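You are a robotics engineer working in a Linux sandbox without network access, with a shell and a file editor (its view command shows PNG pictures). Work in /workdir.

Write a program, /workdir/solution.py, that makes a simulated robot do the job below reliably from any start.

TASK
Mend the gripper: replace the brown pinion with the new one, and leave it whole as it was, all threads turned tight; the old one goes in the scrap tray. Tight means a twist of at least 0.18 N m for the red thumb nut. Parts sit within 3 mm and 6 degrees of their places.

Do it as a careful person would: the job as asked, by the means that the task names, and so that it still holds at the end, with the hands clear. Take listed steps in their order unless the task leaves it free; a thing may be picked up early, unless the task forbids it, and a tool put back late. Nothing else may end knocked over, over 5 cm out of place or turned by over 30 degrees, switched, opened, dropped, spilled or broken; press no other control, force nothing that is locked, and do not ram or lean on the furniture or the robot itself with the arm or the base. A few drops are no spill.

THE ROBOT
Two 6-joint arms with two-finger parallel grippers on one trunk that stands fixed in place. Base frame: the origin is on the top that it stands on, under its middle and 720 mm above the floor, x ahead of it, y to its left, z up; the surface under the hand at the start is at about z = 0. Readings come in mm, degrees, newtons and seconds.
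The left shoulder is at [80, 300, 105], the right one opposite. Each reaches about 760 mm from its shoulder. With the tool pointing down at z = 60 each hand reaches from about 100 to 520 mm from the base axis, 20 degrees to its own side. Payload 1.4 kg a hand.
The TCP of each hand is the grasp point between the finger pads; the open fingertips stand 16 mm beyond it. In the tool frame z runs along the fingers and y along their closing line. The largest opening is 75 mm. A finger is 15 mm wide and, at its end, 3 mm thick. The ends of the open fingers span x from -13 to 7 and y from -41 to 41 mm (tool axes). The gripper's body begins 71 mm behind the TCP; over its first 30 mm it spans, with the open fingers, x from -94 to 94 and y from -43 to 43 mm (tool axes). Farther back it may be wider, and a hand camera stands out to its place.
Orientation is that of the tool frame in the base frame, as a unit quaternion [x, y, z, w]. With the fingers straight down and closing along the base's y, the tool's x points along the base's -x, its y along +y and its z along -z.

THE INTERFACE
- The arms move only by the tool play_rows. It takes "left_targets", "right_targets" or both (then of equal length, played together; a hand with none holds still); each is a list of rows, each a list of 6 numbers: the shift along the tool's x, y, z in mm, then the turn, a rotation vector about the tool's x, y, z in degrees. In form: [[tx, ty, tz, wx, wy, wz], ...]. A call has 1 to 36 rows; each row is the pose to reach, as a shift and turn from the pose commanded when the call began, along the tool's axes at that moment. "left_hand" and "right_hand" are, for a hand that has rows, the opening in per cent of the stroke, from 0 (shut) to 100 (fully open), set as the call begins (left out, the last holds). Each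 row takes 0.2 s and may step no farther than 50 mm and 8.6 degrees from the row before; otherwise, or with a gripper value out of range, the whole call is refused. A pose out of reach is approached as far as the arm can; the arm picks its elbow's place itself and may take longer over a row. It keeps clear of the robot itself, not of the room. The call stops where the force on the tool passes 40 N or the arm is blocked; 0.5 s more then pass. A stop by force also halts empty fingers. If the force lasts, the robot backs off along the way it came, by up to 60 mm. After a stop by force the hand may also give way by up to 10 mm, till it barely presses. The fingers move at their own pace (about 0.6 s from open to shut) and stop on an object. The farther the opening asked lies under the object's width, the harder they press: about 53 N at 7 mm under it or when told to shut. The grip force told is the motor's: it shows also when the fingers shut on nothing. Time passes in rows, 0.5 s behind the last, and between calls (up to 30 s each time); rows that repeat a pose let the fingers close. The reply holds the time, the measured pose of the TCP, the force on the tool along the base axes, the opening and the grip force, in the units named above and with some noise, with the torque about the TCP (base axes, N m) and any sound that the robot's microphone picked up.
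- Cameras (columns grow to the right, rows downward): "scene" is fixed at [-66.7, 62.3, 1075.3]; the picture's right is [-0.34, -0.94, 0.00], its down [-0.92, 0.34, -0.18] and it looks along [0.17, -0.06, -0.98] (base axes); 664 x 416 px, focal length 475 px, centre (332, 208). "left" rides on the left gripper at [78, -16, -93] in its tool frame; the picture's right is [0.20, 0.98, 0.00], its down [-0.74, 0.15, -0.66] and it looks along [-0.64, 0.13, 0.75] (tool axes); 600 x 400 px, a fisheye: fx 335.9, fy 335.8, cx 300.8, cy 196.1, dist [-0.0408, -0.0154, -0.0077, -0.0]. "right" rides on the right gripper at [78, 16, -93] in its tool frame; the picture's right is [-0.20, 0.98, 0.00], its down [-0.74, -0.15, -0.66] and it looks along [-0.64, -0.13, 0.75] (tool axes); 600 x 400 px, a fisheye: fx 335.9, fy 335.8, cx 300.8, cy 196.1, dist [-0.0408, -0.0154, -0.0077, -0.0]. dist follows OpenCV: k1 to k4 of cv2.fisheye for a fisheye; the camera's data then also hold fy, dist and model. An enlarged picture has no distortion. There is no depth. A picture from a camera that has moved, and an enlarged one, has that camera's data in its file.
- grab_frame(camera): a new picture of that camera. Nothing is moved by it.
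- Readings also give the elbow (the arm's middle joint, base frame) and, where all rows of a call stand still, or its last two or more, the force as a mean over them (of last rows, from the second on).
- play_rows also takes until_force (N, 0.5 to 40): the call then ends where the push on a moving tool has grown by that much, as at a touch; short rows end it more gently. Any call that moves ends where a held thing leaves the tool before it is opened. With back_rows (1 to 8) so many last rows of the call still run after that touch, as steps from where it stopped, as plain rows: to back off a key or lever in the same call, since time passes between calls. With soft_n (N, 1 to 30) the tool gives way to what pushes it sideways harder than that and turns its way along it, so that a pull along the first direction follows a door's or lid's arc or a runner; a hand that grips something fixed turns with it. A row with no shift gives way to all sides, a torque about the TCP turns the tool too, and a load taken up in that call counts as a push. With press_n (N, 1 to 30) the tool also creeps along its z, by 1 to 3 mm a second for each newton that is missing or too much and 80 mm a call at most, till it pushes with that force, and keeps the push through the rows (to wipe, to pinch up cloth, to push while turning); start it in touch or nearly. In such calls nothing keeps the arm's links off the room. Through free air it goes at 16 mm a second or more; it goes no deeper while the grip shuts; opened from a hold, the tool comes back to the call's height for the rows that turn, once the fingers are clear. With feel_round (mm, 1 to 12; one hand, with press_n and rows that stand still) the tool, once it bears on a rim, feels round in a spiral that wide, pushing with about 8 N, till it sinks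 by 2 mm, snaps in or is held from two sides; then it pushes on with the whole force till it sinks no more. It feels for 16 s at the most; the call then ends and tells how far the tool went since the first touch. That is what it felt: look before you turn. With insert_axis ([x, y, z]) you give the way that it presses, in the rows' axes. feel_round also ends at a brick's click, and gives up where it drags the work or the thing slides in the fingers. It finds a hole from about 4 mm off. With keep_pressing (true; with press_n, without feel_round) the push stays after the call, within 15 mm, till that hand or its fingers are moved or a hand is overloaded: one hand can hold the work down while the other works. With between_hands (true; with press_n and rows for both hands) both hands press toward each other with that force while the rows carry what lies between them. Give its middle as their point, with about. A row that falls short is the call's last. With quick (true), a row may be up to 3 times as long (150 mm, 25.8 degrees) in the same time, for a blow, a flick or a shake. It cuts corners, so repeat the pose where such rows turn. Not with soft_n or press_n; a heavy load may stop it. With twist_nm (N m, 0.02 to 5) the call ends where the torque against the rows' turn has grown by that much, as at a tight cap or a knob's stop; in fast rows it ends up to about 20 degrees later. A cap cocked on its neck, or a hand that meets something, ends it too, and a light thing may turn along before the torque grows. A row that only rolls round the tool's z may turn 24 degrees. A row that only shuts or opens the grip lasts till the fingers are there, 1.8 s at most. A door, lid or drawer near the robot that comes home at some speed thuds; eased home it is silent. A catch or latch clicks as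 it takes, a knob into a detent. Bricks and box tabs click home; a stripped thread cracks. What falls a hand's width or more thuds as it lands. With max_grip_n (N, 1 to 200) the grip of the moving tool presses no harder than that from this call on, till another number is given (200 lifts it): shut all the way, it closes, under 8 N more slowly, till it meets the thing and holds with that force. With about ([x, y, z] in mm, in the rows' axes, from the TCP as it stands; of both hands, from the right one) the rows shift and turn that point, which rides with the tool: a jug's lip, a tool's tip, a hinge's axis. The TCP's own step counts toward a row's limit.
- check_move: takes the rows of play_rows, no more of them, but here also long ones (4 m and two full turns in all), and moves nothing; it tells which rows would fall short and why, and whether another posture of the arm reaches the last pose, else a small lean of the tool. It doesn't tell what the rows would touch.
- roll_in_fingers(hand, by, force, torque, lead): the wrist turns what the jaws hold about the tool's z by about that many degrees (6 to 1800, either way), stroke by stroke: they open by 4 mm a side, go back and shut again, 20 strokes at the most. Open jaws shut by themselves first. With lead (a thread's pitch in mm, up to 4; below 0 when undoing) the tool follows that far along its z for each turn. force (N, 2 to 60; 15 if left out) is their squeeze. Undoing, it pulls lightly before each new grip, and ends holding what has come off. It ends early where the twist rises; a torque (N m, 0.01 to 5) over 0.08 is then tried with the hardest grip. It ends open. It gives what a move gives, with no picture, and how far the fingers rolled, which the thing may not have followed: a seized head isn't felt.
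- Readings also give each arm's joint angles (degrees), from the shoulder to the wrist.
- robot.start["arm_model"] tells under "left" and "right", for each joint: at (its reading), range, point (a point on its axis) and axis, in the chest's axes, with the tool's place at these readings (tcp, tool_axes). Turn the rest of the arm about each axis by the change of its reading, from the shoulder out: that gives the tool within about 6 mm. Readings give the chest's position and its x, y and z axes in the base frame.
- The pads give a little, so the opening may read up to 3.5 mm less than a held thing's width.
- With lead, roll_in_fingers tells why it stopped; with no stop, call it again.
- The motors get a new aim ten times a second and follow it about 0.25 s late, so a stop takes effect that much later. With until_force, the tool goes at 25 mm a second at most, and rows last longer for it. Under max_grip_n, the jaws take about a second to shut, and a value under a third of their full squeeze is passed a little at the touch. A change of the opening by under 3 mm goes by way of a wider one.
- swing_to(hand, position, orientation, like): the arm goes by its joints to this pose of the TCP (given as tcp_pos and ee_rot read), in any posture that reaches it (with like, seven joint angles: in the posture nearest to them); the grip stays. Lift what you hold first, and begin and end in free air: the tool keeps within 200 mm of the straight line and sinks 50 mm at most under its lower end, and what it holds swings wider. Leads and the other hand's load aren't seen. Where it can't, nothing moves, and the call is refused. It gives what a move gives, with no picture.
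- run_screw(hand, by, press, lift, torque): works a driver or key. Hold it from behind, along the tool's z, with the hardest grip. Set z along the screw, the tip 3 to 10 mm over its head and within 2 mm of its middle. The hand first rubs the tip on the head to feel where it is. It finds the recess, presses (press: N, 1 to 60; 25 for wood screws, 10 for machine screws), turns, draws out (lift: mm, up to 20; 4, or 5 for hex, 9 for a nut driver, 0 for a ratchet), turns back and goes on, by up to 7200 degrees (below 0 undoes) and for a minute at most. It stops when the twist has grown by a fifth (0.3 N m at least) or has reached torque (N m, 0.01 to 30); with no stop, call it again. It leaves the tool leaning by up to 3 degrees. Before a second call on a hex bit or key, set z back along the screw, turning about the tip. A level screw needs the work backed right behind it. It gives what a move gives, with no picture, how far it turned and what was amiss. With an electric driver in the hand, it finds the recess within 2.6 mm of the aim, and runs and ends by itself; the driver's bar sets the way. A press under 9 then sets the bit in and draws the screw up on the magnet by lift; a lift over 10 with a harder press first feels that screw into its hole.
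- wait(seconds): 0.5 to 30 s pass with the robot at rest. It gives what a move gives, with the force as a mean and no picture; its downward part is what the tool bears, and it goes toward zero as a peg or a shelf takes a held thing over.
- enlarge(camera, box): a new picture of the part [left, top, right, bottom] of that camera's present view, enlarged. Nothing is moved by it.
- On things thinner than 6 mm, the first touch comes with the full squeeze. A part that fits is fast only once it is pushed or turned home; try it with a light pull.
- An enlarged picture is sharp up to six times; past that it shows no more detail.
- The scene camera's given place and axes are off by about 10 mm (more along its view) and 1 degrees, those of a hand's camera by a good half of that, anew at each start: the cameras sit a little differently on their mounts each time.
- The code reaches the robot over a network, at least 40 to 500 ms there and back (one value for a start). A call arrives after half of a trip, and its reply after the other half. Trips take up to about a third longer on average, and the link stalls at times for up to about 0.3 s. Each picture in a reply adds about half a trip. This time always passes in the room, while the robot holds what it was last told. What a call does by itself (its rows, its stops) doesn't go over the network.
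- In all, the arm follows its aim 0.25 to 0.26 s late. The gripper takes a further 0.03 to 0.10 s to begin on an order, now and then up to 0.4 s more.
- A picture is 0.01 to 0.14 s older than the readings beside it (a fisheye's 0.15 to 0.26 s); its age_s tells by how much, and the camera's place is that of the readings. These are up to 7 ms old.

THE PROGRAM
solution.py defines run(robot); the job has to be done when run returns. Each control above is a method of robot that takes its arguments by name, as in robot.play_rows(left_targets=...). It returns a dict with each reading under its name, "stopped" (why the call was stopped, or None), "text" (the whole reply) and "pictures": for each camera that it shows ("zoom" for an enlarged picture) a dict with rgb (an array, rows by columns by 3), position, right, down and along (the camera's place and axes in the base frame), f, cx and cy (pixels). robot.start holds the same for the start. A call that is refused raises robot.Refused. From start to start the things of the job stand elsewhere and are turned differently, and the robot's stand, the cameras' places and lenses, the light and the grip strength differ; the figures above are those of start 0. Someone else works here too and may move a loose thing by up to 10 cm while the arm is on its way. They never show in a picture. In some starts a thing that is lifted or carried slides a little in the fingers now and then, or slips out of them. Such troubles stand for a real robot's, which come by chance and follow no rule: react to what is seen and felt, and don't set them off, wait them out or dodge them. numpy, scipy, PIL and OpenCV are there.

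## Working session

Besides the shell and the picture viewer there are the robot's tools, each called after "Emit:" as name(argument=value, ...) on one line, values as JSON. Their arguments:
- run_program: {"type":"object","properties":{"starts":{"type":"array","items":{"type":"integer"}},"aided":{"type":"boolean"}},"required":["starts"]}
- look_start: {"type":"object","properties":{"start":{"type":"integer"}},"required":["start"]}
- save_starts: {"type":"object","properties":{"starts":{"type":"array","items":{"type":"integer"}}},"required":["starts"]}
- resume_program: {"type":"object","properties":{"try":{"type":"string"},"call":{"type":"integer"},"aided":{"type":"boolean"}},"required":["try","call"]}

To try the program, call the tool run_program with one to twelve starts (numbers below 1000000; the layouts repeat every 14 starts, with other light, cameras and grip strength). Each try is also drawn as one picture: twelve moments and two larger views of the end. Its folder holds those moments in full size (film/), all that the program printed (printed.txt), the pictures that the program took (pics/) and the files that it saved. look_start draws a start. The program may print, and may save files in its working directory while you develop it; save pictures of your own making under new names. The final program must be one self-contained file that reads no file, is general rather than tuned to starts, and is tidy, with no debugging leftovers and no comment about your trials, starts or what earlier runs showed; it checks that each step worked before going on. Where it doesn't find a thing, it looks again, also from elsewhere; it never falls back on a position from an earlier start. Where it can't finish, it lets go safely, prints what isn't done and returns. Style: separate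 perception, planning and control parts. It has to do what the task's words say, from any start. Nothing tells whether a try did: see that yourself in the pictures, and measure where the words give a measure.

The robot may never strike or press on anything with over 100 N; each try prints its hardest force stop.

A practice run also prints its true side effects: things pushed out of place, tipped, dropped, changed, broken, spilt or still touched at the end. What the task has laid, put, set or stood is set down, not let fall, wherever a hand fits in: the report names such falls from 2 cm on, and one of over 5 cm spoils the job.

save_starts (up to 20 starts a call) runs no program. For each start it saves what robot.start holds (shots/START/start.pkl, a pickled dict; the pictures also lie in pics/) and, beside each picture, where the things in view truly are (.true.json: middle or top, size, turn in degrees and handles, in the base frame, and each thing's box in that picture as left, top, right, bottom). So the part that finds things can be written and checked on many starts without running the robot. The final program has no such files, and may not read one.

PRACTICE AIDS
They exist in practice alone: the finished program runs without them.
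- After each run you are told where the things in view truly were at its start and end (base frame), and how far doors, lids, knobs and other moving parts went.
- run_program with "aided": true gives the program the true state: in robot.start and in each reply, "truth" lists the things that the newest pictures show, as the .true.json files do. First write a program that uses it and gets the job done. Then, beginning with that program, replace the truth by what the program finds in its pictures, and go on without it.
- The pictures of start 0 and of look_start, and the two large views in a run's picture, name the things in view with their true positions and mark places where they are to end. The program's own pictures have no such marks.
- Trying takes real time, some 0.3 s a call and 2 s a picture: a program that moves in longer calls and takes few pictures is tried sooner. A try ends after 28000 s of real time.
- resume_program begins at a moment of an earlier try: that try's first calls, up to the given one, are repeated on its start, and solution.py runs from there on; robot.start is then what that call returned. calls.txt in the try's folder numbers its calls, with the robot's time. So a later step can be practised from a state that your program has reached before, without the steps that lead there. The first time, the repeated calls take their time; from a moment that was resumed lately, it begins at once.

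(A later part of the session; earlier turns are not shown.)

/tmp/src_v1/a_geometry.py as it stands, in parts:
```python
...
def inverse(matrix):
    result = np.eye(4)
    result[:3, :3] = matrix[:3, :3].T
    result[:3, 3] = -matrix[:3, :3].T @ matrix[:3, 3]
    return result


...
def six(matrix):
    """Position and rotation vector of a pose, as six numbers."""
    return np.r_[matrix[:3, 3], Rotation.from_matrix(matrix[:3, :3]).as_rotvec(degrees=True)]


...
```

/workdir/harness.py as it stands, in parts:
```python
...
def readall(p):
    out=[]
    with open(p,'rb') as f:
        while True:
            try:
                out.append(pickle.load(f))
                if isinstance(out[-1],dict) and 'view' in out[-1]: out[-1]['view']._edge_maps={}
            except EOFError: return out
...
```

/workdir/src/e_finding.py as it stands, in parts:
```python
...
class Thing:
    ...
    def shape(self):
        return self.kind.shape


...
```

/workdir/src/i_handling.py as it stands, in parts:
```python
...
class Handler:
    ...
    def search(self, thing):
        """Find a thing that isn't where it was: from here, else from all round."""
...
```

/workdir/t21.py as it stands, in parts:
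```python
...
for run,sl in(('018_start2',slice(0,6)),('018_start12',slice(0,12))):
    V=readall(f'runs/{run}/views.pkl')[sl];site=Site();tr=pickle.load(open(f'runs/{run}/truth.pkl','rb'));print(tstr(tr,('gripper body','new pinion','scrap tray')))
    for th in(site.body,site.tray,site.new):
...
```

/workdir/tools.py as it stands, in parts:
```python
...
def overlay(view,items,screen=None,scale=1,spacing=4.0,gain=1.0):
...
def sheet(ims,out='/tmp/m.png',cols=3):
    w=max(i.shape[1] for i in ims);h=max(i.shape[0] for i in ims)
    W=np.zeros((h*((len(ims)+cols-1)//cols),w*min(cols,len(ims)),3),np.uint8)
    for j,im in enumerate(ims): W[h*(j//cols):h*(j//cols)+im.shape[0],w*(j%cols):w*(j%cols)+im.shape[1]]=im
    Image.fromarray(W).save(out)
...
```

```bash
cd /workdir && cat harness.py mkdev.py show.py tools.py /tmp/ed.py; ls runs | tail -12
```

```text
import os; os.environ["OPENBLAS_NUM_THREADS"]="1"
import sys,pickle,time
sys.path.insert(0,'/workdir/src')
import numpy as np
np.set_printoptions(precision=2,suppress=True,linewidth=200)
def note(*a):
    with open('log.txt','a') as f: print(*a,file=f)
class Rec:
    """records every call (for offline study) and counts them"""
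    def __init__(s,robot,n=0): s._r=robot;s.start=robot.start;s.Refused=robot.Refused;s.n=n;s.last=robot.start;s.truth=robot.start.get('truth');s.seen={}
    def __getattr__(s,k):
        if k.startswith('_'): raise AttributeError(k)
        f=getattr(s._r,k)
        def g(**a):
            s.n+=1
            r=f(**a);s.last=r if 'time' in r else s.last
            if 'truth' in r: s.truth=r['truth']
            ex=[x for x in r['text'].split('\n') if not x.startswith(('left_','right_','chest','left joints','right joints','time:','taken')) and 'of its own' not in x]
            if ex or r.get('stopped'): note('   #%d'%s.n,k,r.get('stopped'),ex)
            with open('calls.pkl','ab') as fh: pickle.dump((s.n,k,a,{x:y for x,y in r.items() if x!='pictures'}),fh)
            return r
        return g
    def __getstate__(s): return {'n':s.n}
    def __setstate__(s,d): s.__dict__.update(d)
def thing(truth,name): return [t for t in truth if t['name']==name]
def tstr(truth,names=('gripper body','red thumb nut')):
    return '; '.join("%s %.0f,%.0f,%.0f y%.0f%s"%(t['name'].split()[-1][:4],*t['centre'],t['yaw'],' t%s'%t['tilt'] if t['tilt'] else '') for t in truth or [] if (t['name'] in names if names else 'centre' in t and t['name']!='leaflet'))
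def save(name,obj): pickle.dump(obj,open(name+'.pkl','wb'))
def keep(view,**k):
    view._slopes={};view._edge_maps={}
    with open('views.pkl','ab') as fh: pickle.dump(dict(view=view,**k),fh)
def readall(p):
    out=[]
    with open(p,'rb') as f:
        while True:
            try:
                out.append(pickle.load(f))
                if isinstance(out[-1],dict) and 'view' in out[-1]: out[-1]['view']._edge_maps={}
            except EOFError: return out
T0=time.time()
def trace(eye,view,label,items=(),expected=None,**k):
    from a_geometry import six,inverse
    a=eye.arm
    for shape,fit in items:
        note('  #%d %s s%.2f n%d'%(a.robot.n,label,fit.score,fit.count),'' if expected is None else six(inverse(expected)@a.camera@fit.placed))
    import copy;v=copy.copy(view);v._slopes={};v._edge_maps={}
    if 'sight' in k: k={}
    with open('views.pkl','ab') as fh: pickle.dump(dict(view=v,kind=label,n=a.robot.n,items=[(s,f.placed) for s,f in items],camera=a.camera,mount=a.calibration.mount(),w=a.opening,side=a.side,joints=a.joints,truth=a.robot.truth),fh)
def checkpoint(job,label):
    r=job.robot
    note('== #%d t%.0f real%.0f cpu%.0f mem%.0f'%(r.n,r.last['time'],time.time()-T0,time.process_time(),__import__('resource').getrusage(0).ru_maxrss/1e3),label,'|',tstr(r.truth,None))
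    for s in job.sights: s.view._slopes={};s.view._edge_maps={}
    for h in job.handlers.values():
        if hasattr(h.eye,'view'): h.eye.view._slopes={};h.eye.view._edge_maps={}
    with open('st%d.pkl'%r.n,'wb') as fh: KindPickler(fh).dump(job)
KINDS=('BODY','TRAY','NUT','COVER','JAW','NEW_PINION','OLD_PINION')
class KindPickler(pickle.Pickler):
    def persistent_id(s,o):
        import b_parts
        if isinstance(o,b_parts.Kind): return [k for k in KINDS if getattr(b_parts,k) is o][0]
        if isinstance(o,Rec): return ('robot',o.n)
def restore_job(robot,path):
    import b_parts
    rec=Rec(robot)
    class U(pickle.Unpickler):
        def persistent_load(s,k):
            if isinstance(k,tuple): rec.n=k[1];return rec
            return getattr(b_parts,k)
    return U(open('/workdir/runs/'+path,'rb')).load()
import cv2 as _cv2; _cv2.setNumThreads(1)
import sys
body="    job=restore_job(robot,%r);job.work()"%sys.argv[1] if len(sys.argv)>1 else "    k_job.run(Rec(robot))"
open('/workdir/solution.py','w').write("import sys; sys.path.insert(0,'/workdir')\nfrom harness import *\nimport k_job\ndef run(robot):\n"+body+"\n")
"show.py RUN n1 n2 ... : overlays of the traced views at these call numbers (a-b for ranges)"
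from harness import *
from tools import *
import k_job
want=set()
for a in sys.argv[2:]:
    lo,_,hi=a.partition('-');want|=set(range(int(lo),int(hi or lo)+1))
by={}
with open(f'runs/{sys.argv[1]}/views.pkl','rb') as f:
    while True:
        try: d=pickle.load(f)
        except EOFError: break
        if d['n'] in want: by.setdefault(d['n'],[]).append(d)
ims=[];size=600 if len(by)<=2 else 400 if len(by)<=9 else 300
for n,L in by.items():
    im=overlay(L[0]['view'],[i for d in L for i in d['items']],hand_shape(L[0]['w']).placed(inverse(L[0]['mount'])),gain=1.4) if 0 else overlay(L[0]['view'],[i for d in L for i in d['items']],k_job.hand_shape(L[0]['w']).placed(inverse(L[0]['mount'])),gain=1.4,scale=size/600 if 0 else 1)
    k=size/max(im.shape[:2]);im=cv2.resize(im,None,fx=k,fy=k,interpolation=cv2.INTER_AREA);cv2.putText(im,'%d %s'%(n,L[0]['kind']),(4,14),0,.45,(255,255,0),1);ims.append(im)
sheet(ims,'/tmp/m.png',1200//size)
import sys; sys.path.insert(0,'/workdir/src')
from scipy.optimize import least_squares
import pickle, cv2, numpy as np
from a_geometry import *
from c_view import *
from PIL import Image
np.set_printoptions(precision=2,suppress=True,linewidth=160)
def overlay(view,items,screen=None,scale=1,spacing=4.0,gain=1.0):
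    im=np.clip(255*(view.rgb/255.)**(1/gain),0,255).astype(np.uint8)
    im=cv2.resize(im,None,fx=scale,fy=scale,interpolation=cv2.INTER_CUBIC)
    cols=[(0,255,0),(255,0,255),(0,255,255),(255,255,0),(255,128,0)]
    for k,(shape,T) in enumerate(items):
        _,_,p,t=visible_edges(view,shape,T,screen,spacing)
        for u in (view.project(apply(T,p))+.5)*scale-.5:
            im[int(round(u[1])),int(round(u[0]))]=cols[k%5]
            if scale>1: cv2.circle(im,(int(round(u[0])),int(round(u[1]))),1,cols[k%5],-1)
    return im
def sheet(ims,out='/tmp/m.png',cols=3):
    w=max(i.shape[1] for i in ims);h=max(i.shape[0] for i in ims)
    W=np.zeros((h*((len(ims)+cols-1)//cols),w*min(cols,len(ims)),3),np.uint8)
    for j,im in enumerate(ims): W[h*(j//cols):h*(j//cols)+im.shape[0],w*(j%cols):w*(j%cols)+im.shape[1]]=im
    Image.fromarray(W).save(out)
def rectify(view,T,z,xr,yr,s=6,grid=5,gain=1.0,plane='xy'):
    xs=np.arange(xr[0],xr[1],1/s);ys=np.arange(yr[1],yr[0],-1/s)
    X,Y=np.meshgrid(xs,ys);Z=np.full_like(X,z)
    P={'xy':np.stack([X,Y,Z],-1),'xz':np.stack([X,Z,Y],-1),'yz':np.stack([Z,X,Y],-1)}[plane]
    uv=view.project(apply(T,P)).astype(np.float32)
    im=cv2.remap(view.rgb,uv,None,cv2.INTER_CUBIC)
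    im=np.clip(255*(im/255.)**(1/gain),0,255).astype(np.uint8)
    if grid:
        for x in np.arange(np.ceil(xr[0]/grid)*grid,xr[1],grid):
            for y in np.arange(np.ceil(yr[0]/grid)*grid,yr[1],grid):
                u=(int(round((x-xr[0])*s)),int(round((yr[1]-y)*s)));cv2.circle(im,u,1 if (x%(2*grid) or y%(2*grid)) else 2,(0,255,0),-1)
            if x%(2*grid)==0: cv2.putText(im,f'{x:.0f}',(int((x-xr[0])*s)-8,12),0,.4,(255,255,0),1)
        for y in np.arange(np.ceil(yr[0]/grid)*grid,yr[1],grid):
            if y%(2*grid)==0: cv2.putText(im,f'{y:.0f}',(0,int((yr[1]-y)*s)+4),0,.4,(255,255,0),1)
    return im
def load(run):
    L=pickle.load(open(f'/workdir/runs/{run}/log.pkl','rb'));out=[];last=None
    for l in L:
        if l['kind']=='move': last=l['r']
        else:
            v=View(list(l['r']['pictures'].values())[0]);v.reading=last;v.truth=l['r'].get('truth');out.append(v)
    return out
def tpose(truth,name,k=0):
    t=[t for t in truth if t['name']==name][k];return flat(t['centre'][0],t['centre'][1],0,t['yaw'])
def fit_dims(build,P,free,obs,reaches=(8,6,4,3,2,2),fixed_pose=(),verbose=True,prior=3.0):
    """build(P)->dict name->Shape ; obs: list of [view,name,T,screen]; refines P[free] and every T"""
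    P=dict(P);P0=dict(P)
    nud=[unsix(r*0.01) for r in np.eye(6)]
    for reach in reaches:
        S=build(P);Sd=[build({**P,k:P[k]+0.01}) for k in free]
        n=len(free)+6*len(obs);rows=[];offs=[];tr=[]
        for j,(v,name,T,scr) in enumerate(obs):
            idx,sh,p,t=visible_edges(v,S[name],T,scr,4.0)
            px,nm=edge_normals(v,T,p,t);o,w=edge_pull(v,px,nm,reach,1.2)
            J=np.zeros((len(p),n))
            for a,s in enumerate(Sd): J[:,a]=((v.project(apply(T,s[name].points(idx,sh)[0]))-px)*nm).sum(1)/.01
            if j not in fixed_pose:
                for a in range(6): J[:,len(free)+6*j+a]=((v.project(apply(T@nud[a],p))-px)*nm).sum(1)/.01
            rows.append(J);offs.append(o);tr.append(w)
        J=np.vstack(rows);o=np.concatenate(offs);w0=np.concatenate(tr);x=np.zeros(n)
        K=np.diag([1/(prior.get(k,3) if isinstance(prior,dict) else prior)**2 for k in free]+[1/10**2]*6*len(obs));st=np.r_[[P[k]-P0[k] for k in free],np.zeros(6*len(obs))]
        for _ in range(5):
            w=w0/(1+((o-J@x)/(.3*reach))**2)/4;H=J.T@(J*w[:,None])+K;x=np.linalg.solve(H,J.T@(w*o)-K@st)
        for a,k in enumerate(free):P[k]+=x[a]
        for j in range(len(obs)):obs[j][2]=obs[j][2]@unsix(x[len(free)+6*j:][:6])
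    sd=np.sqrt(np.diag(np.linalg.inv(H)))
    if verbose: print(' '.join(f'{k}={P[k]:.2f}±{sd[a]:.2f}' for a,k in enumerate(free)),'| score %.2f rms %.2f'%(w0.mean(),np.sqrt((w*(o-J@x)**2).sum()/w.sum())))
    return P
def nutinit(v,T):
    r=v.rgb.astype(int);m=((r[...,0]>2.0*r[...,1])&(r[...,0]>70)).astype(np.uint8)
    n,lab,st,cen=cv2.connectedComponentsWithStats(m);k=np.argsort(-st[1:,4])[:2]+1
    best=None
    for o in (k,k[::-1]):
        f=lambda x:np.r_[(v.project(apply(T@unsix(x),[[58,0,82],[-58,0,82]]))-cen[o]).ravel(),x*[.1,.1,.1,1,1,.3]]
        rr=least_squares(f,np.zeros(6))
        if best is None or rr.cost<best.cost:best=rr
    return T@unsix(best.x)
def sub(path,old,new,cnt=1):
    path='/workdir/src/'+path
    s=open(path).read(); assert old in s,(path,old); open(path,'w').write(s.replace(old,new,cnt))
def between(path,a,b,new):
    path='/workdir/src/'+path
    s=open(path).read(); i=s.index(a); j=s.index(b,i) if b else len(s); open(path,'w').write(s[:i]+new+s[j:])
020_start1
021_start4
022_start4
023_start4
024_start14
024_start15
024_start16
024_start19
024_start22
024_start23
024_start25
024_start26
```

```bash
cd /workdir && head -c 3500 runs/024_start14/log.txt | cut -c1-200; python show.py 024_start14 10-24; ls runs/024_start14 runs/024_start14/pics | head -40
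```

```text
   spot gripper 0.32 s0.32 n271 g0.81 [26.22 -3.88 -0.46]
   spot gripper 0.80 s0.82 n226 g1.00 [ 199.82 -211.16   -8.29]
   spot gripper 0.22 s0.23 n233 g0.77 [121.02  83.23   0.68]
   spot gripper 0.80 s0.80 n296 g1.00 [ 192.58 -212.66  -11.8 ]
   spot gripper 0.79 s0.79 n295 g1.00 [ 192.6  -212.64  -11.82]
   spot gripper 0.60 s0.60 n281 g1.00 [ 188.55 -209.17   -9.73]
   spot gripper 0.61 s0.61 n287 g1.00 [ 188.41 -210.81   -9.2 ]
   spot gripper 0.34 s0.34 n234 g0.88 [ 168.21 -218.94    0.34]
   spot gripper 0.28 s0.36 n121 g0.62 [ 415.85 -304.05    1.71]
   spot gripper 0.44 s0.44 n198 g0.81 [ 187.16 -224.34   -4.86]
   spot gripper 0.22 s0.22 n39 g0.94 [209.88  25.31   0.03]
  #17 fingers s0.96 n149 
  #19 fingers s0.74 n211 
   spot gripper 0.00 s0.34 n83 g0.69 [18.06 -4.28  3.78]
   spot gripper 0.52 s0.52 n430 g1.00 [ 226.42 -209.69   -1.94]
   spot gripper 0.00 s0.34 n82 g0.67 [16.6   1.23 -0.21]
   spot gripper 0.21 s0.25 n289 g0.69 [ 315.57 -189.8    -2.12]
  #22 close gripper s0.40 n1022 [13.15 -0.7  -2.17 -1.18  0.25  0.18]
runs/024_start14:
calls.pkl
calls.txt
film
film.png
log.txt
pics
printed.txt
solution.py
views.pkl

runs/024_start14/pics:
000_left.json
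000_left.png
000_right.json
000_right.png
000_scene.json
000_scene.png
004_right.json
004_right.png
006_right.json
006_right.png
009_right.json
009_right.png
011_right.json
011_right.png
013_right.json
013_right.png
016_right.json
016_right.png
022_zoom.json
022_zoom.png
024_zoom.json
024_zoom.png
027_right.json
027_right.png
028_zoom.json
028_zoom.png
```

View /tmp/m.png

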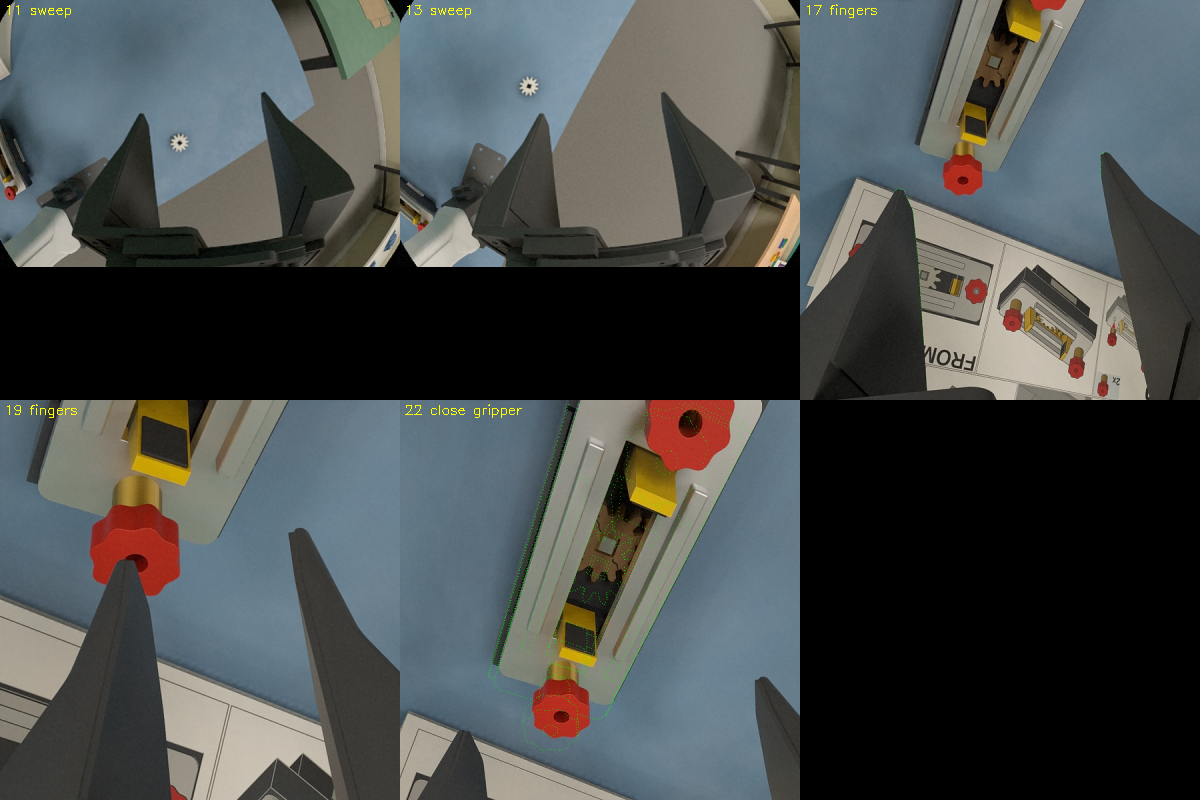

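```bash
cd /workdir && python - <<'E'
from harness import *
from tools import *
import k_job
ims=[]
for run in ('024_start22','024_start25','024_start16'):
    for d in readall(f'runs/{run}/views.pkl')[:20]:
        if d['kind']=='fingers':
            im=overlay(d['view'],d['items'],None,gain=1.6,scale=1,spacing=2)
            im=cv2.resize(im,None,fx=400/max(im.shape[:2]),fy=400/max(im.shape[:2]),interpolation=cv2.INTER_AREA)
            cv2.putText(im,'%s %.1f'%(run[-2:],d['w']),(4,14),0,.45,(255,255,0),1);ims.append(im)
            print(run,d['w'],six(d['items'][0][1]@d['mount']), six(inverse(d['items'][0][1])@inverse(d['mount'])))
sheet([ims[i] for i in (0,2,4,1,3,5)],'/tmp/m.png',3)
E
```

```text
024_start22 75.0 [-1.14  1.06  5.66  0.21  0.34 -0.09] [ 4.    1.3  -3.85  0.24 -0.17  0.29]
024_start22 39.2 [ 0.53 -2.57 16.3  -0.34  0.18 -0.34] [  9.27   1.11 -13.52  -0.15   0.31   0.38]
024_start25 75.0 [-1.21 -3.75 13.75  0.18 -0.11  0.33] [  6.12   0.19 -13.06   0.09  -0.21  -0.32]
024_start25 27.7 [ 1.7   0.16 -3.84  0.35 -0.    0.35] [-3.4  -1.05  2.43  0.15 -0.39 -0.26]
024_start16 75.1 [ 2.15  0.57 12.39  0.01 -0.06  0.48] [ 8.77 -0.26 -9.    0.27  0.05 -0.4 ]
024_start16 45.1 [ 2.04  0.06  6.34  0.5   0.06 -0.16] [ 3.71 -1.43 -5.49  0.04 -0.51  0.15]
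```

View /tmp/m.png

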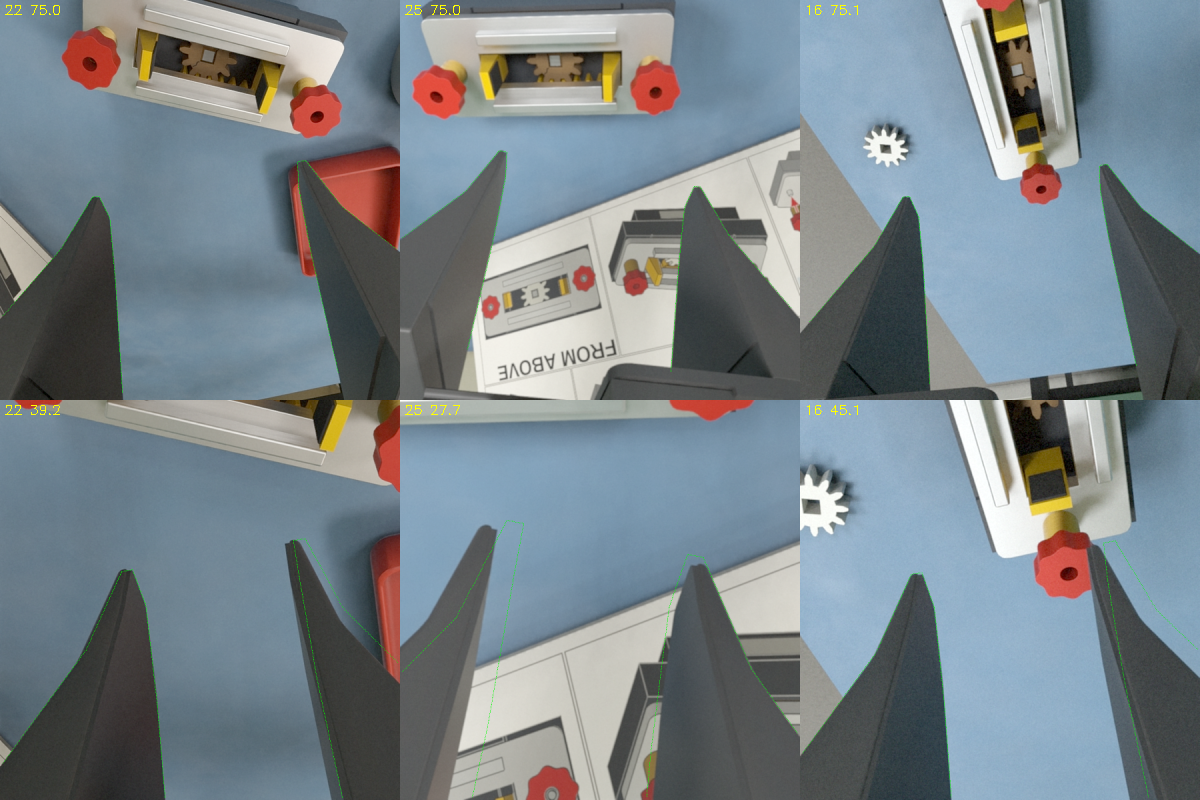

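```bash
cd /workdir && python - <<'E'
from harness import *
for run in ('024_start16','024_start26','024_start15'):
    C=readall(f'runs/{run}/calls.pkl')
    out=[];lastt=0;lastw=75
    for i,(n,k,a,r) in enumerate(C):
        side='right' if 'right_targets' in a else 'left'
        if k=='play_rows' and side+'_hand' in a:
            nxt=next((c[3] for c in C[i+1:] if c[1]=='play_rows'),None)
            rows=np.array(a[side+'_targets'])
            out.append('%d:%.0f>%.0f got %.1f/%.0fN nxt %.1f dt%.1f r%d m%.1f'%(n,lastw,a[side+'_hand']*.75,r[side+'_gripper_width'],r[side+'_gripper_force'],nxt[side+'_gripper_width'] if nxt else -1,r['time']-lastt,len(rows),np.abs(rows).max()))
        if 'time' in r: lastt=r['time']
        if k=='play_rows': lastw=r[side+'_gripper_width']
    print(run,len(out));
    import re
    bad=[o for o in out if abs(float(re.search(r'got ([\d.]+)',o)[1])-float(re.search(r'nxt ([-\d.]+)',o)[1]))>0.7]
    print(len(bad));print('\n'.join(bad[:14]));print('..');print('\n'.join(out[4:12]))
E
```

```text
024_start16 123
3
15:75>75 got 75.1/0N nxt 45.1 dt1.4 r3 m3.2
17:75>26 got 45.1/0N nxt 74.8 dt2.1 r3 m0.3
235:60>28 got 31.3/0N nxt 27.3 dt2.6 r2 m20.3
..
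38:44>0 got 23.2/59N nxt 23.2 dt1.5 r3 m2.2
44:23>38 got 38.1/0N nxt 38.1 dt1.4 r3 m2.3
47:38>0 got 25.1/27N nxt 24.8 dt1.4 r3 m1.3
49:25>38 got 37.8/0N nxt 37.8 dt1.3 r3 m5.2
51:38>0 got 23.5/26N nxt 23.5 dt1.3 r3 m3.0
53:24>38 got 38.3/0N nxt 38.3 dt1.3 r3 m5.7
56:38>0 got 23.8/26N nxt 23.5 dt1.4 r3 m2.4
58:24>38 got 38.3/0N nxt 38.3 dt1.4 r3 m5.5
024_start26 189
5
29:75>75 got 74.9/0N nxt 39.9 dt1.2 r3 m2.5
31:75>26 got 39.9/0N nxt 74.9 dt1.7 r3 m0.4
276:38>0 got 24.1/26N nxt 23.4 dt1.2 r3 m3.4
539:57>57 got 57.7/16N nxt 67.5 dt1.8 r3 m0.4
621:37>0 got 24.1/25N nxt 23.4 dt1.3 r3 m3.7
..
48:58>0 got 45.5/34N nxt 45.5 dt1.8 r3 m2.8
50:46>58 got 57.7/0N nxt 57.7 dt1.3 r3 m21.8
55:58>44 got 43.8/0N nxt 43.8 dt1.3 r2 m11.5
64:44>0 got 23.8/57N nxt 23.8 dt1.8 r3 m3.8
70:24>38 got 37.8/0N nxt 37.8 dt1.2 r3 m1.8
73:38>0 got 24.8/27N nxt 24.8 dt1.2 r3 m3.1
75:25>38 got 37.8/0N nxt 37.8 dt1.2 r3 m4.7
77:38>0 got 23.8/26N nxt 23.4 dt1.2 r3 m3.8
024_start15 126
3
29:75>75 got 75.0/0N nxt 45.5 dt1.2 r3 m3.5
31:75>26 got 45.5/0N nxt 74.8 dt1.7 r3 m0.2
248:60>28 got 35.6/0N nxt 27.5 dt2.0 r2 m20.3
..
52:44>0 got 23.3/60N nxt 23.3 dt1.2 r3 m1.6
58:23>38 got 38.3/0N nxt 38.3 dt1.2 r3 m2.5
61:38>0 got 24.6/27N nxt 24.6 dt1.2 r3 m2.4
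63:25>38 got 37.6/0N nxt 37.6 dt1.2 r3 m4.8
66:38>0 got 24.0/28N nxt 23.3 dt1.3 r3 m1.9
68:23>38 got 38.5/0N nxt 38.5 dt1.2 r3 m5.9
72:38>0 got 23.5/26N nxt 23.3 dt1.3 r3 m1.6
74:23>38 got 38.5/0N nxt 38.5 dt1.3 r3 m5.4
```

```bash
cd /workdir && grep -n -A60 "take out the cover" runs/024_start23/log.txt | cut -c1-260 | head -90
```

```text
116:== #208 t454 real710 cpu25 mem182 take out the cover | body 122,-476,31 y-167; pini 147,-311,5 y115; jaw 136,-484,52 y-168; jaw 107,-468,52 y13; cove 122,-476,53 y-167; nut 135,-582,16 y134; nut 63,-598,16 y157; pini 122,-476,33 y-167; tray 69,-160,14 y150
117-   #209 check_move None ['every row is in reach']
118-  #212 close gripper s0.72 n930 [ 5.63  1.08 -0.59 -0.36  0.04  0.2 ]
119-  #212 fitted cover s0.75 n442 [ 0.23  0.13 -0.74  1.31 -0.4   0.05]
120-   close_on [ 1.05 -1.43  0.03 -0.17 -0.14 -0.  ]
121-   #218 play_rows stopped in row 3 (right hand): the held thing left the tool; the commanded pose is now the measured one ['stopped in row 3 (right hand): the held thing left the tool; the commanded pose is now the measured one']
122:!! setback take out the cover | the arm stopped (stopped in row 3 (right hand): the held thing left the tool; the commanded pose is now the measured one) | body 122,-476,31 y-167; pini 147,-311,5 y115; jaw 136,-484,52 y-167; jaw 107,-468,52 y13; cove 122,-
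123:== #218 t473 real731 cpu27 mem182 take out the cover | body 122,-476,31 y-167; pini 147,-311,5 y115; jaw 136,-484,52 y-167; jaw 107,-468,52 y13; cove 122,-476,53 y-167; nut 135,-582,16 y134; nut 63,-598,16 y157; pini 122,-476,33 y-167; tray 69,-160,14 y150
124-   #223 check_move None ['every row is in reach']
125-  #225 close gripper s0.42 n858 [ 0.65 -0.5   0.28  0.54 -0.15 -0.18]
126-   spot gripper 0.50 s0.50 n349 g1.00 [ 130.83 -487.65   -3.08]
127-   spot gripper 0.50 s0.50 n336 g1.00 [ 130.95 -487.85   -3.39]
128-   spot gripper 0.49 s0.49 n351 g1.00 [ 130.68 -487.61   -2.95]
129-   spot gripper 0.29 s0.31 n247 g0.75 [8.67 3.88 1.03]
130-   spot gripper 0.27 s0.27 n185 g0.85 [  82.45 -288.15    0.59]
131-   spot gripper 0.24 s0.30 n150 g0.65 [  79.84 -403.08   -2.1 ]
132-   spot gripper 0.00 s0.00 n0 g1.00 [ 186.09 -451.73    0.  ]
133-   spot gripper 0.00 s0.00 n0 g1.00 [ 207.28 -446.51    0.  ]
134-   spot gripper 0.37 s0.38 n167 g0.77 [5.21 8.47 2.64]
135-   spot gripper 0.25 s0.28 n215 g0.71 [  77.01 -296.81    1.01]
136-   spot gripper 0.26 s0.27 n181 g0.75 [  74.77 -317.34   -0.93]
137-   spot gripper 0.36 s0.48 n145 g1.00 [ 155.94 -482.38    1.28]
138-   spot gripper 0.32 s0.47 n134 g1.00 [ 156.37 -488.41   -1.12]
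139-   spot gripper 0.20 s0.51 n76 g1.00 [ 128.35 -495.77    0.87]
140-   spot gripper 0.51 s0.51 n244 g1.00 [ 120.3  -489.44    5.04]
141-   spot gripper 0.00 s0.04 n21 g0.71 [ -53.3  -542.21    0.8 ]
142-   spot gripper 0.19 s0.27 n121 g0.77 [  24.93 -320.63    2.45]
143-   spot gripper 0.51 s0.51 n242 g1.00 [ 120.57 -489.19    6.22]
144-   spot gripper 0.52 s0.52 n242 g1.00 [ 120.5  -490.52    5.06]
145-   spot gripper 0.42 s0.42 n234 g1.00 [ 148.17 -482.72    7.71]
146-   spot gripper 0.55 s0.55 n240 g1.00 [ 117.21 -484.89    0.8 ]
147-   spot gripper 0.21 s0.21 n47 g1.00 [193.87  30.79  -2.4 ]
148-   spot gripper 0.24 s0.29 n202 g0.65 [  42.19 -313.84    0.08]
149-   spot gripper 0.57 s0.57 n241 g1.00 [ 117.07 -485.06    1.08]
150-   spot gripper 0.55 s0.55 n242 g1.00 [ 117.   -485.03    0.98]
151-   spot gripper 0.55 s0.55 n239 g1.00 [ 117.06 -481.51   -3.71]
152-   #240 check_move None ['every row is in reach']
153-  #243 close gripper s0.37 n811 [13.67 -7.35 -2.45 -1.63 -1.34  2.18]
154-   spot gripper 0.58 s0.58 n384 g1.00 [ 129.22 -488.     -1.2 ]
155-   spot gripper 0.56 s0.56 n360 g1.00 [ 129.41 -487.35   -1.22]
156-   spot gripper 0.53 s0.53 n338 g1.00 [ 130.37 -489.03   -2.18]
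157-   #245 check_move None ['every row is in reach']
158-  #247 close gripper s0.43 n844 [-0.31 -0.71  1.13  0.66 -0.23 -0.04]
159-   spot gripper 0.14 s0.14 n187 g0.75 [ 138.61 -234.28    3.04]
160-   spot gripper 0.24 s0.24 n222 g0.83 [  54.19 -318.41   -0.08]
161-   spot gripper 0.51 s0.51 n364 g1.00 [ 132.86 -489.87   -4.01]
162-   spot gripper 0.51 s0.51 n351 g1.00 [ 131.25 -487.36   -2.49]
163-   spot gripper 0.50 s0.50 n352 g1.00 [ 131.34 -487.39   -2.6 ]
164-   #249 check_move None ['every row is in reach']
165-  #251 close gripper s0.30 n907 [-3.34  1.75 -0.02 -0.79 -0.05 -0.98]
166-   spot gripper 0.14 s0.15 n184 g0.71 [ 141.06 -228.52   -0.32]
167-   spot gripper 0.21 s0.21 n221 g0.79 [  51.39 -332.13   -0.56]
168-   spot gripper 0.49 s0.49 n354 g1.00 [ 130.81 -487.34   -2.92]
169-   spot gripper 0.48 s0.48 n361 g1.00 [ 130.74 -487.27   -2.76]
170-   spot gripper 0.50 s0.50 n362 g1.00 [ 130.95 -487.36   -2.91]
171-   spot gripper 0.35 s0.35 n218 g0.79 [-2.69 12.42 -0.62]
172-   spot gripper 0.29 s0.29 n183 g0.83 [  81.17 -289.69    0.91]
173-   spot gripper 0.35 s0.36 n240 g0.77 [ 7.51 -4.62  1.73]
174-   spot gripper 0.00 s0.00 n0 g1.00 [ 209.84 -437.32   -0.  ]
175-   spot gripper 0.00 s0.00 n0 g1.00 [ 178.05 -445.11   -0.  ]
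176-   spot gripper 0.00 s0.00 n4 g1.00 [ 162.05 -471.49   -0.  ]
177-   spot gripper 0.34 s0.37 n212 g0.75 [15.1   2.03 -0.76]
178-   spot gripper 0.29 s0.31 n224 g0.75 [  75.58 -296.6    -4.66]
179-   spot gripper 0.21 s0.23 n184 g0.73 [  54.25 -328.37    5.28]
180-   spot gripper 0.32 s0.47 n140 g1.00 [ 157.59 -488.2     1.38]
181-   spot gripper 0.31 s0.46 n133 g1.00 [ 156.81 -488.22    0.64]
182-   spot gripper 0.32 s0.49 n132 g1.00 [ 157.32 -488.2     1.06]
183-   spot gripper 0.05 s0.19 n36 g0.56 [ -81.74 -248.78   -3.66]
--
202:!! setback take out the cover | the gripper can't be pinned down | body 122,-476,31 y-167; pini 147,-311,5 y115; jaw 136,-484,52 y-167; jaw 107,-468,52 y13; cove 122,-476,53 y-167; nut 135,-582,16 y134; nut 63,-598,16 y157; pini 122,-476,33 y-167; tray 69,
203-== #270 t578 real864 cpu49 mem196 take out the jaw | body 122,-476,31 y-167; pini 147,-311,5 y115; jaw 136,-484,52 y-167; jaw 107,-468,52 y13; cove 122,-476,53 y-167; nut 135,-582,16 y134; nut 63,-598,16 y157; pini 122,-476,33 y-167; tray 69,-160,14 y150
204-   #273 check_move None ['every row is in reach']
205-  #275 close gripper s0.30 n896 [ 0.58 -1.21  0.12 -1.29 -0.37 -0.88]
206-   spot gripper 0.51 s0.51 n346 g1.00 [ 131.54 -487.53   -3.11]
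207-   spot gripper 0.50 s0.50 n348 g1.00 [ 131.53 -487.55   -3.36]
208-   spot gripper 0.49 s0.49 n352 g1.00 [ 131.52 -487.39   -3.27]
209-   #277 check_move None ['every row is in reach']
210-  #279 close gripper s0.41 n860 [-2.41 -0.34  0.7   0.71 -0.24 -0.25]
211-   spot gripper 0.14 s0.15 n183 g0.73 [ 140.11 -228.94   -0.47]
212-   spot gripper 0.21 s0.21 n236 g0.79 [  55.81 -331.46    4.19]
213-   spot gripper 0.50 s0.50 n355 g1.00 [ 131.81 -487.53   -3.31]
214-   spot gripper 0.50 s0.50 n367 g1.00 [ 132.6  -489.39   -4.11]
215-   spot gripper 0.51 s0.51 n351 g1.00 [ 131.87 -487.39   -3.29]
216-   #281 check_move None ['every row is in reach']
217-  #283 close gripper s0.34 n866 [-0.44 -2.8  -4.13 -2.73  0.91 -0.62]
218-   spot gripper 0.12 s0.13 n168 g0.71 [ 138.37 -224.59    1.12]
219-   spot gripper 0.22 s0.22 n263 g0.81 [  61.55 -336.07    6.29]
220-   spot gripper 0.50 s0.50 n353 g1.00 [ 131.56 -487.47   -3.33]
221-   spot gripper 0.48 s0.48 n374 g1.00 [ 132.08 -489.86   -4.36]
222-   spot gripper 0.49 s0.49 n354 g1.00 [ 131.54 -487.55   -3.25]
```

```bash
cd /workdir && python - <<'E'
from harness import *
C=readall('runs/024_start23/calls.pkl')
for n,k,a,r in C:
    if 214<=n<=222:
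        print(n,k,{x:(np.array(y)[-1] if 'targets' in x else y) for x,y in a.items()},r.get('time'),r.get('right_gripper_width'),r.get('right_gripper_force'),r.get('right_tcp_pos'),r.get('stopped'))
print(C[217][3]['text'])
print([t for t in C[217][3]['truth'] if 'cover' in t['name']])
E
cat runs/024_start23/printed.txt | tail -5; for s in 15 16 19 22 25 26; do grep -c "left the tool" runs/024_start$s/log.txt; done
```

```text
214 play_rows {'right_targets': array([-2.62, -2.03, -4.16,  0.37, -0.4 , -0.09])} 465.8 58.2 0.0 [118.5, -473.2, 92.7] None
215 play_rows {'right_targets': array([ 2.41, -0.72, -0.09,  0.91,  0.29, -0.05])} 467.1 58.2 0.1 [118.7, -474.6, 93.0] None
216 play_rows {'right_targets': array([ 0.77,  2.17, 18.59, -1.12,  0.12,  0.32])} 469.0 58.2 0.1 [117.3, -473.2, 78.6] None
217 play_rows {'right_targets': array([ 0.08,  0.93, -2.96,  0.2 , -0.  , -0.24]), 'max_grip_n': 40, 'right_hand': 0.0} 470.6 45.4 33.9 [118.3, -474.4, 78.7] None
218 play_rows {'right_targets': array([-0.34, -1.48, -8.06,  0.69, -0.26,  0.11])} 472.7 21.4 0.1 [117.7, -474.4, 82.8] stopped in row 3 (right hand): the held thing left the tool; the commanded pose is now the measured one
219 play_rows {'right_targets': array([0., 0., 0., 0., 0., 0.]), 'max_grip_n': 40, 'right_hand': 0.0} 474.2 0.0 45.8 [118.2, -474.3, 82.8] None
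220 play_rows {'right_targets': array([-0.42, -0.02, -0.02,  0.02,  0.04, -0.18]), 'max_grip_n': 40, 'right_hand': 13.333333333333334} 475.7 9.9 0.1 [118.1, -474.4, 82.8] None
221 play_rows {'right_targets': array([  0.13,   0.36, -15.01,   0.39,  -0.14,   0.14])} 477.9 9.9 0.0 [118.8, -473.8, 93.6] None
222 play_rows {'right_targets': array([  1.25,   2.44, -39.79,  -0.07,  -0.19,  -0.05])} 479.4 9.9 0.1 [117.1, -471.2, 132.5] None
time: 472.7
left_tcp_pos: [397.7, 295.3, 120.1]
left_ee_rot: [-0.001, 1.0, -0.004, -0.007]
left_force: [0.4, 0.3, 0.7]
left_ft_torque: [0.02, -0.02, 0.0]
left_gripper_width: 75.0
left_gripper_force: 0.3
left_joint angles: [0.5, 25.4, 0.0, 74.6, 80.7, 89.5, 0.6]
left_elbow: [193.0, 299.0, 343.1]
right_tcp_pos: [117.7, -474.4, 82.8]
right_ee_rot: [-0.104, 0.994, 0.008, -0.012]
right_force: [-0.3, 1.2, -0.9]
right_ft_torque: [-0.02, 0.0, 0.01]
right_gripper_width: 21.4
right_gripper_force: 0.1
right_joint angles: [-57.9, -15.3, 0.0, 127.6, 69.2, 90.8, -69.9]
right_elbow: [33.9, -258.0, 359.9]
right joints allow a turn about the tool's z of: [210.0, -40.0]
chest position: [0.0, 0.1, 105.1]
chest axes: [[1.0, 0.0, 0.0], [0.0, 1.0, 0.0], [0.0, 0.0, 1.0]]
stopped in row 3 (right hand): the held thing left the tool; the commanded pose is now the measured one
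[{'name': 'slotted cover', 'centre': [122.0, -476.0, 53.0], 'size': [136.0, 58.0, 16.0], 'yaw': -167.0, 'tilt': 0, 'foot_top_z': [45.0, 61.0]}]
    job.work()
    ~~~~~~~~^^
  File "/workdir/src/k_job.py", line 160, in work
    raise Setback(f"could not {description}: {trouble}") from trouble
f_arm.Setback: could not take out the jaw: the gripper can't be pinned down
0
0
0
0
0
0
```

```bash
cd /workdir && for s in 15 16 26; do echo "--- $s"; grep -E "^==|^!!|route" runs/024_start$s/log.txt | cut -d'|' -f1,2 | sed 's/| body.*//' | cut -c1-150; done
```

```text
--- 15
== #41 t69 real111 cpu15 mem185 make room round the gripper 
== #41 t69 real111 cpu15 mem185 take out the thumb nut 
== #130 t241 real430 cpu23 mem185 take out the thumb nut 
== #211 t400 real701 cpu30 mem185 take out the cover 
== #246 t448 real763 cpu33 mem201 take out the jaw 
== #277 t491 real817 cpu36 mem202 take out the jaw 
== #306 t527 real867 cpu38 mem202 take out the brown pinion 
== #337 t567 real919 cpu41 mem202 put in the new pinion 
== #371 t608 real976 cpu45 mem202 put in the jaw 
== #407 t651 real1041 cpu49 mem202 put in the jaw 
== #435 t687 real1098 cpu54 mem202 put in the cover 
== #474 t744 real1180 cpu60 mem202 put in the thumb nut 
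!! setback put in the thumb nut | the nut doesn't show on its stud 
== #608 t956 real1616 cpu69 mem202 put in the thumb nut 
== #613 t962 real1624 cpu70 mem202 put in the thumb nut 
== #631 t983 real1660 cpu74 mem202 put in the thumb nut 
--- 16
== #27 t48 real80 cpu10 mem175 make room round the gripper 
== #27 t48 real80 cpu10 mem175 take out the thumb nut 
== #114 t230 real412 cpu18 mem176 take out the thumb nut 
== #202 t411 real705 cpu26 mem176 take out the cover 
== #233 t456 real762 cpu30 mem176 take out the jaw 
== #264 t499 real818 cpu32 mem198 take out the jaw 
== #296 t542 real872 cpu35 mem198 take out the brown pinion 
== #328 t592 real936 cpu37 mem198 put in the new pinion 
== #363 t646 real1008 cpu41 mem198 put in the jaw 
== #401 t697 real1079 cpu46 mem198 put in the jaw 
== #461 t777 real1204 cpu53 mem198 put in the cover 
== #506 t840 real1297 cpu59 mem198 put in the thumb nut 
== #621 t1051 real1690 cpu69 mem198 put in the thumb nut 
--- 26
== #41 t69 real105 cpu15 mem185 make room round the gripper 
== #53 t91 real136 cpu16 mem185 take out the thumb nut 
== #211 t339 real594 cpu30 mem185 take out the thumb nut 
== #296 t504 real868 cpu38 mem185 take out the cover 
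== #327 t543 real923 cpu42 mem185 take out the jaw 
== #355 t578 real969 cpu45 mem203 take out the jaw 
== #388 t619 real1022 cpu47 mem203 take out the brown pinion 
== #419 t659 real1075 cpu50 mem203 put in the new pinion 
   route: best room -75
   route: best room -75
   route: best room -89
== #453 t703 real1140 cpu54 mem203 put in the jaw 
== #491 t748 real1204 cpu58 mem203 put in the jaw 
== #527 t791 real1269 cpu63 mem203 put in the cover 
!! setback put in the cover | the fingers shut to 57 mm on the cover 
== #539 t806 real1285 cpu64 mem203 put in the cover 
== #543 t810 real1292 cpu65 mem203 put in the cover 
== #578 t853 real1358 cpu70 mem203 put in the thumb nut 
== #700 t1052 real1725 cpu80 mem203 put in the thumb nut 
!! setback put in the thumb nut | the arm stopped (out of reach) 
== #844 t1266 real2110 cpu89 mem203 put in the thumb nut 
== #851 t1272 real2119 cpu91 mem203 put in the thumb nut 
```

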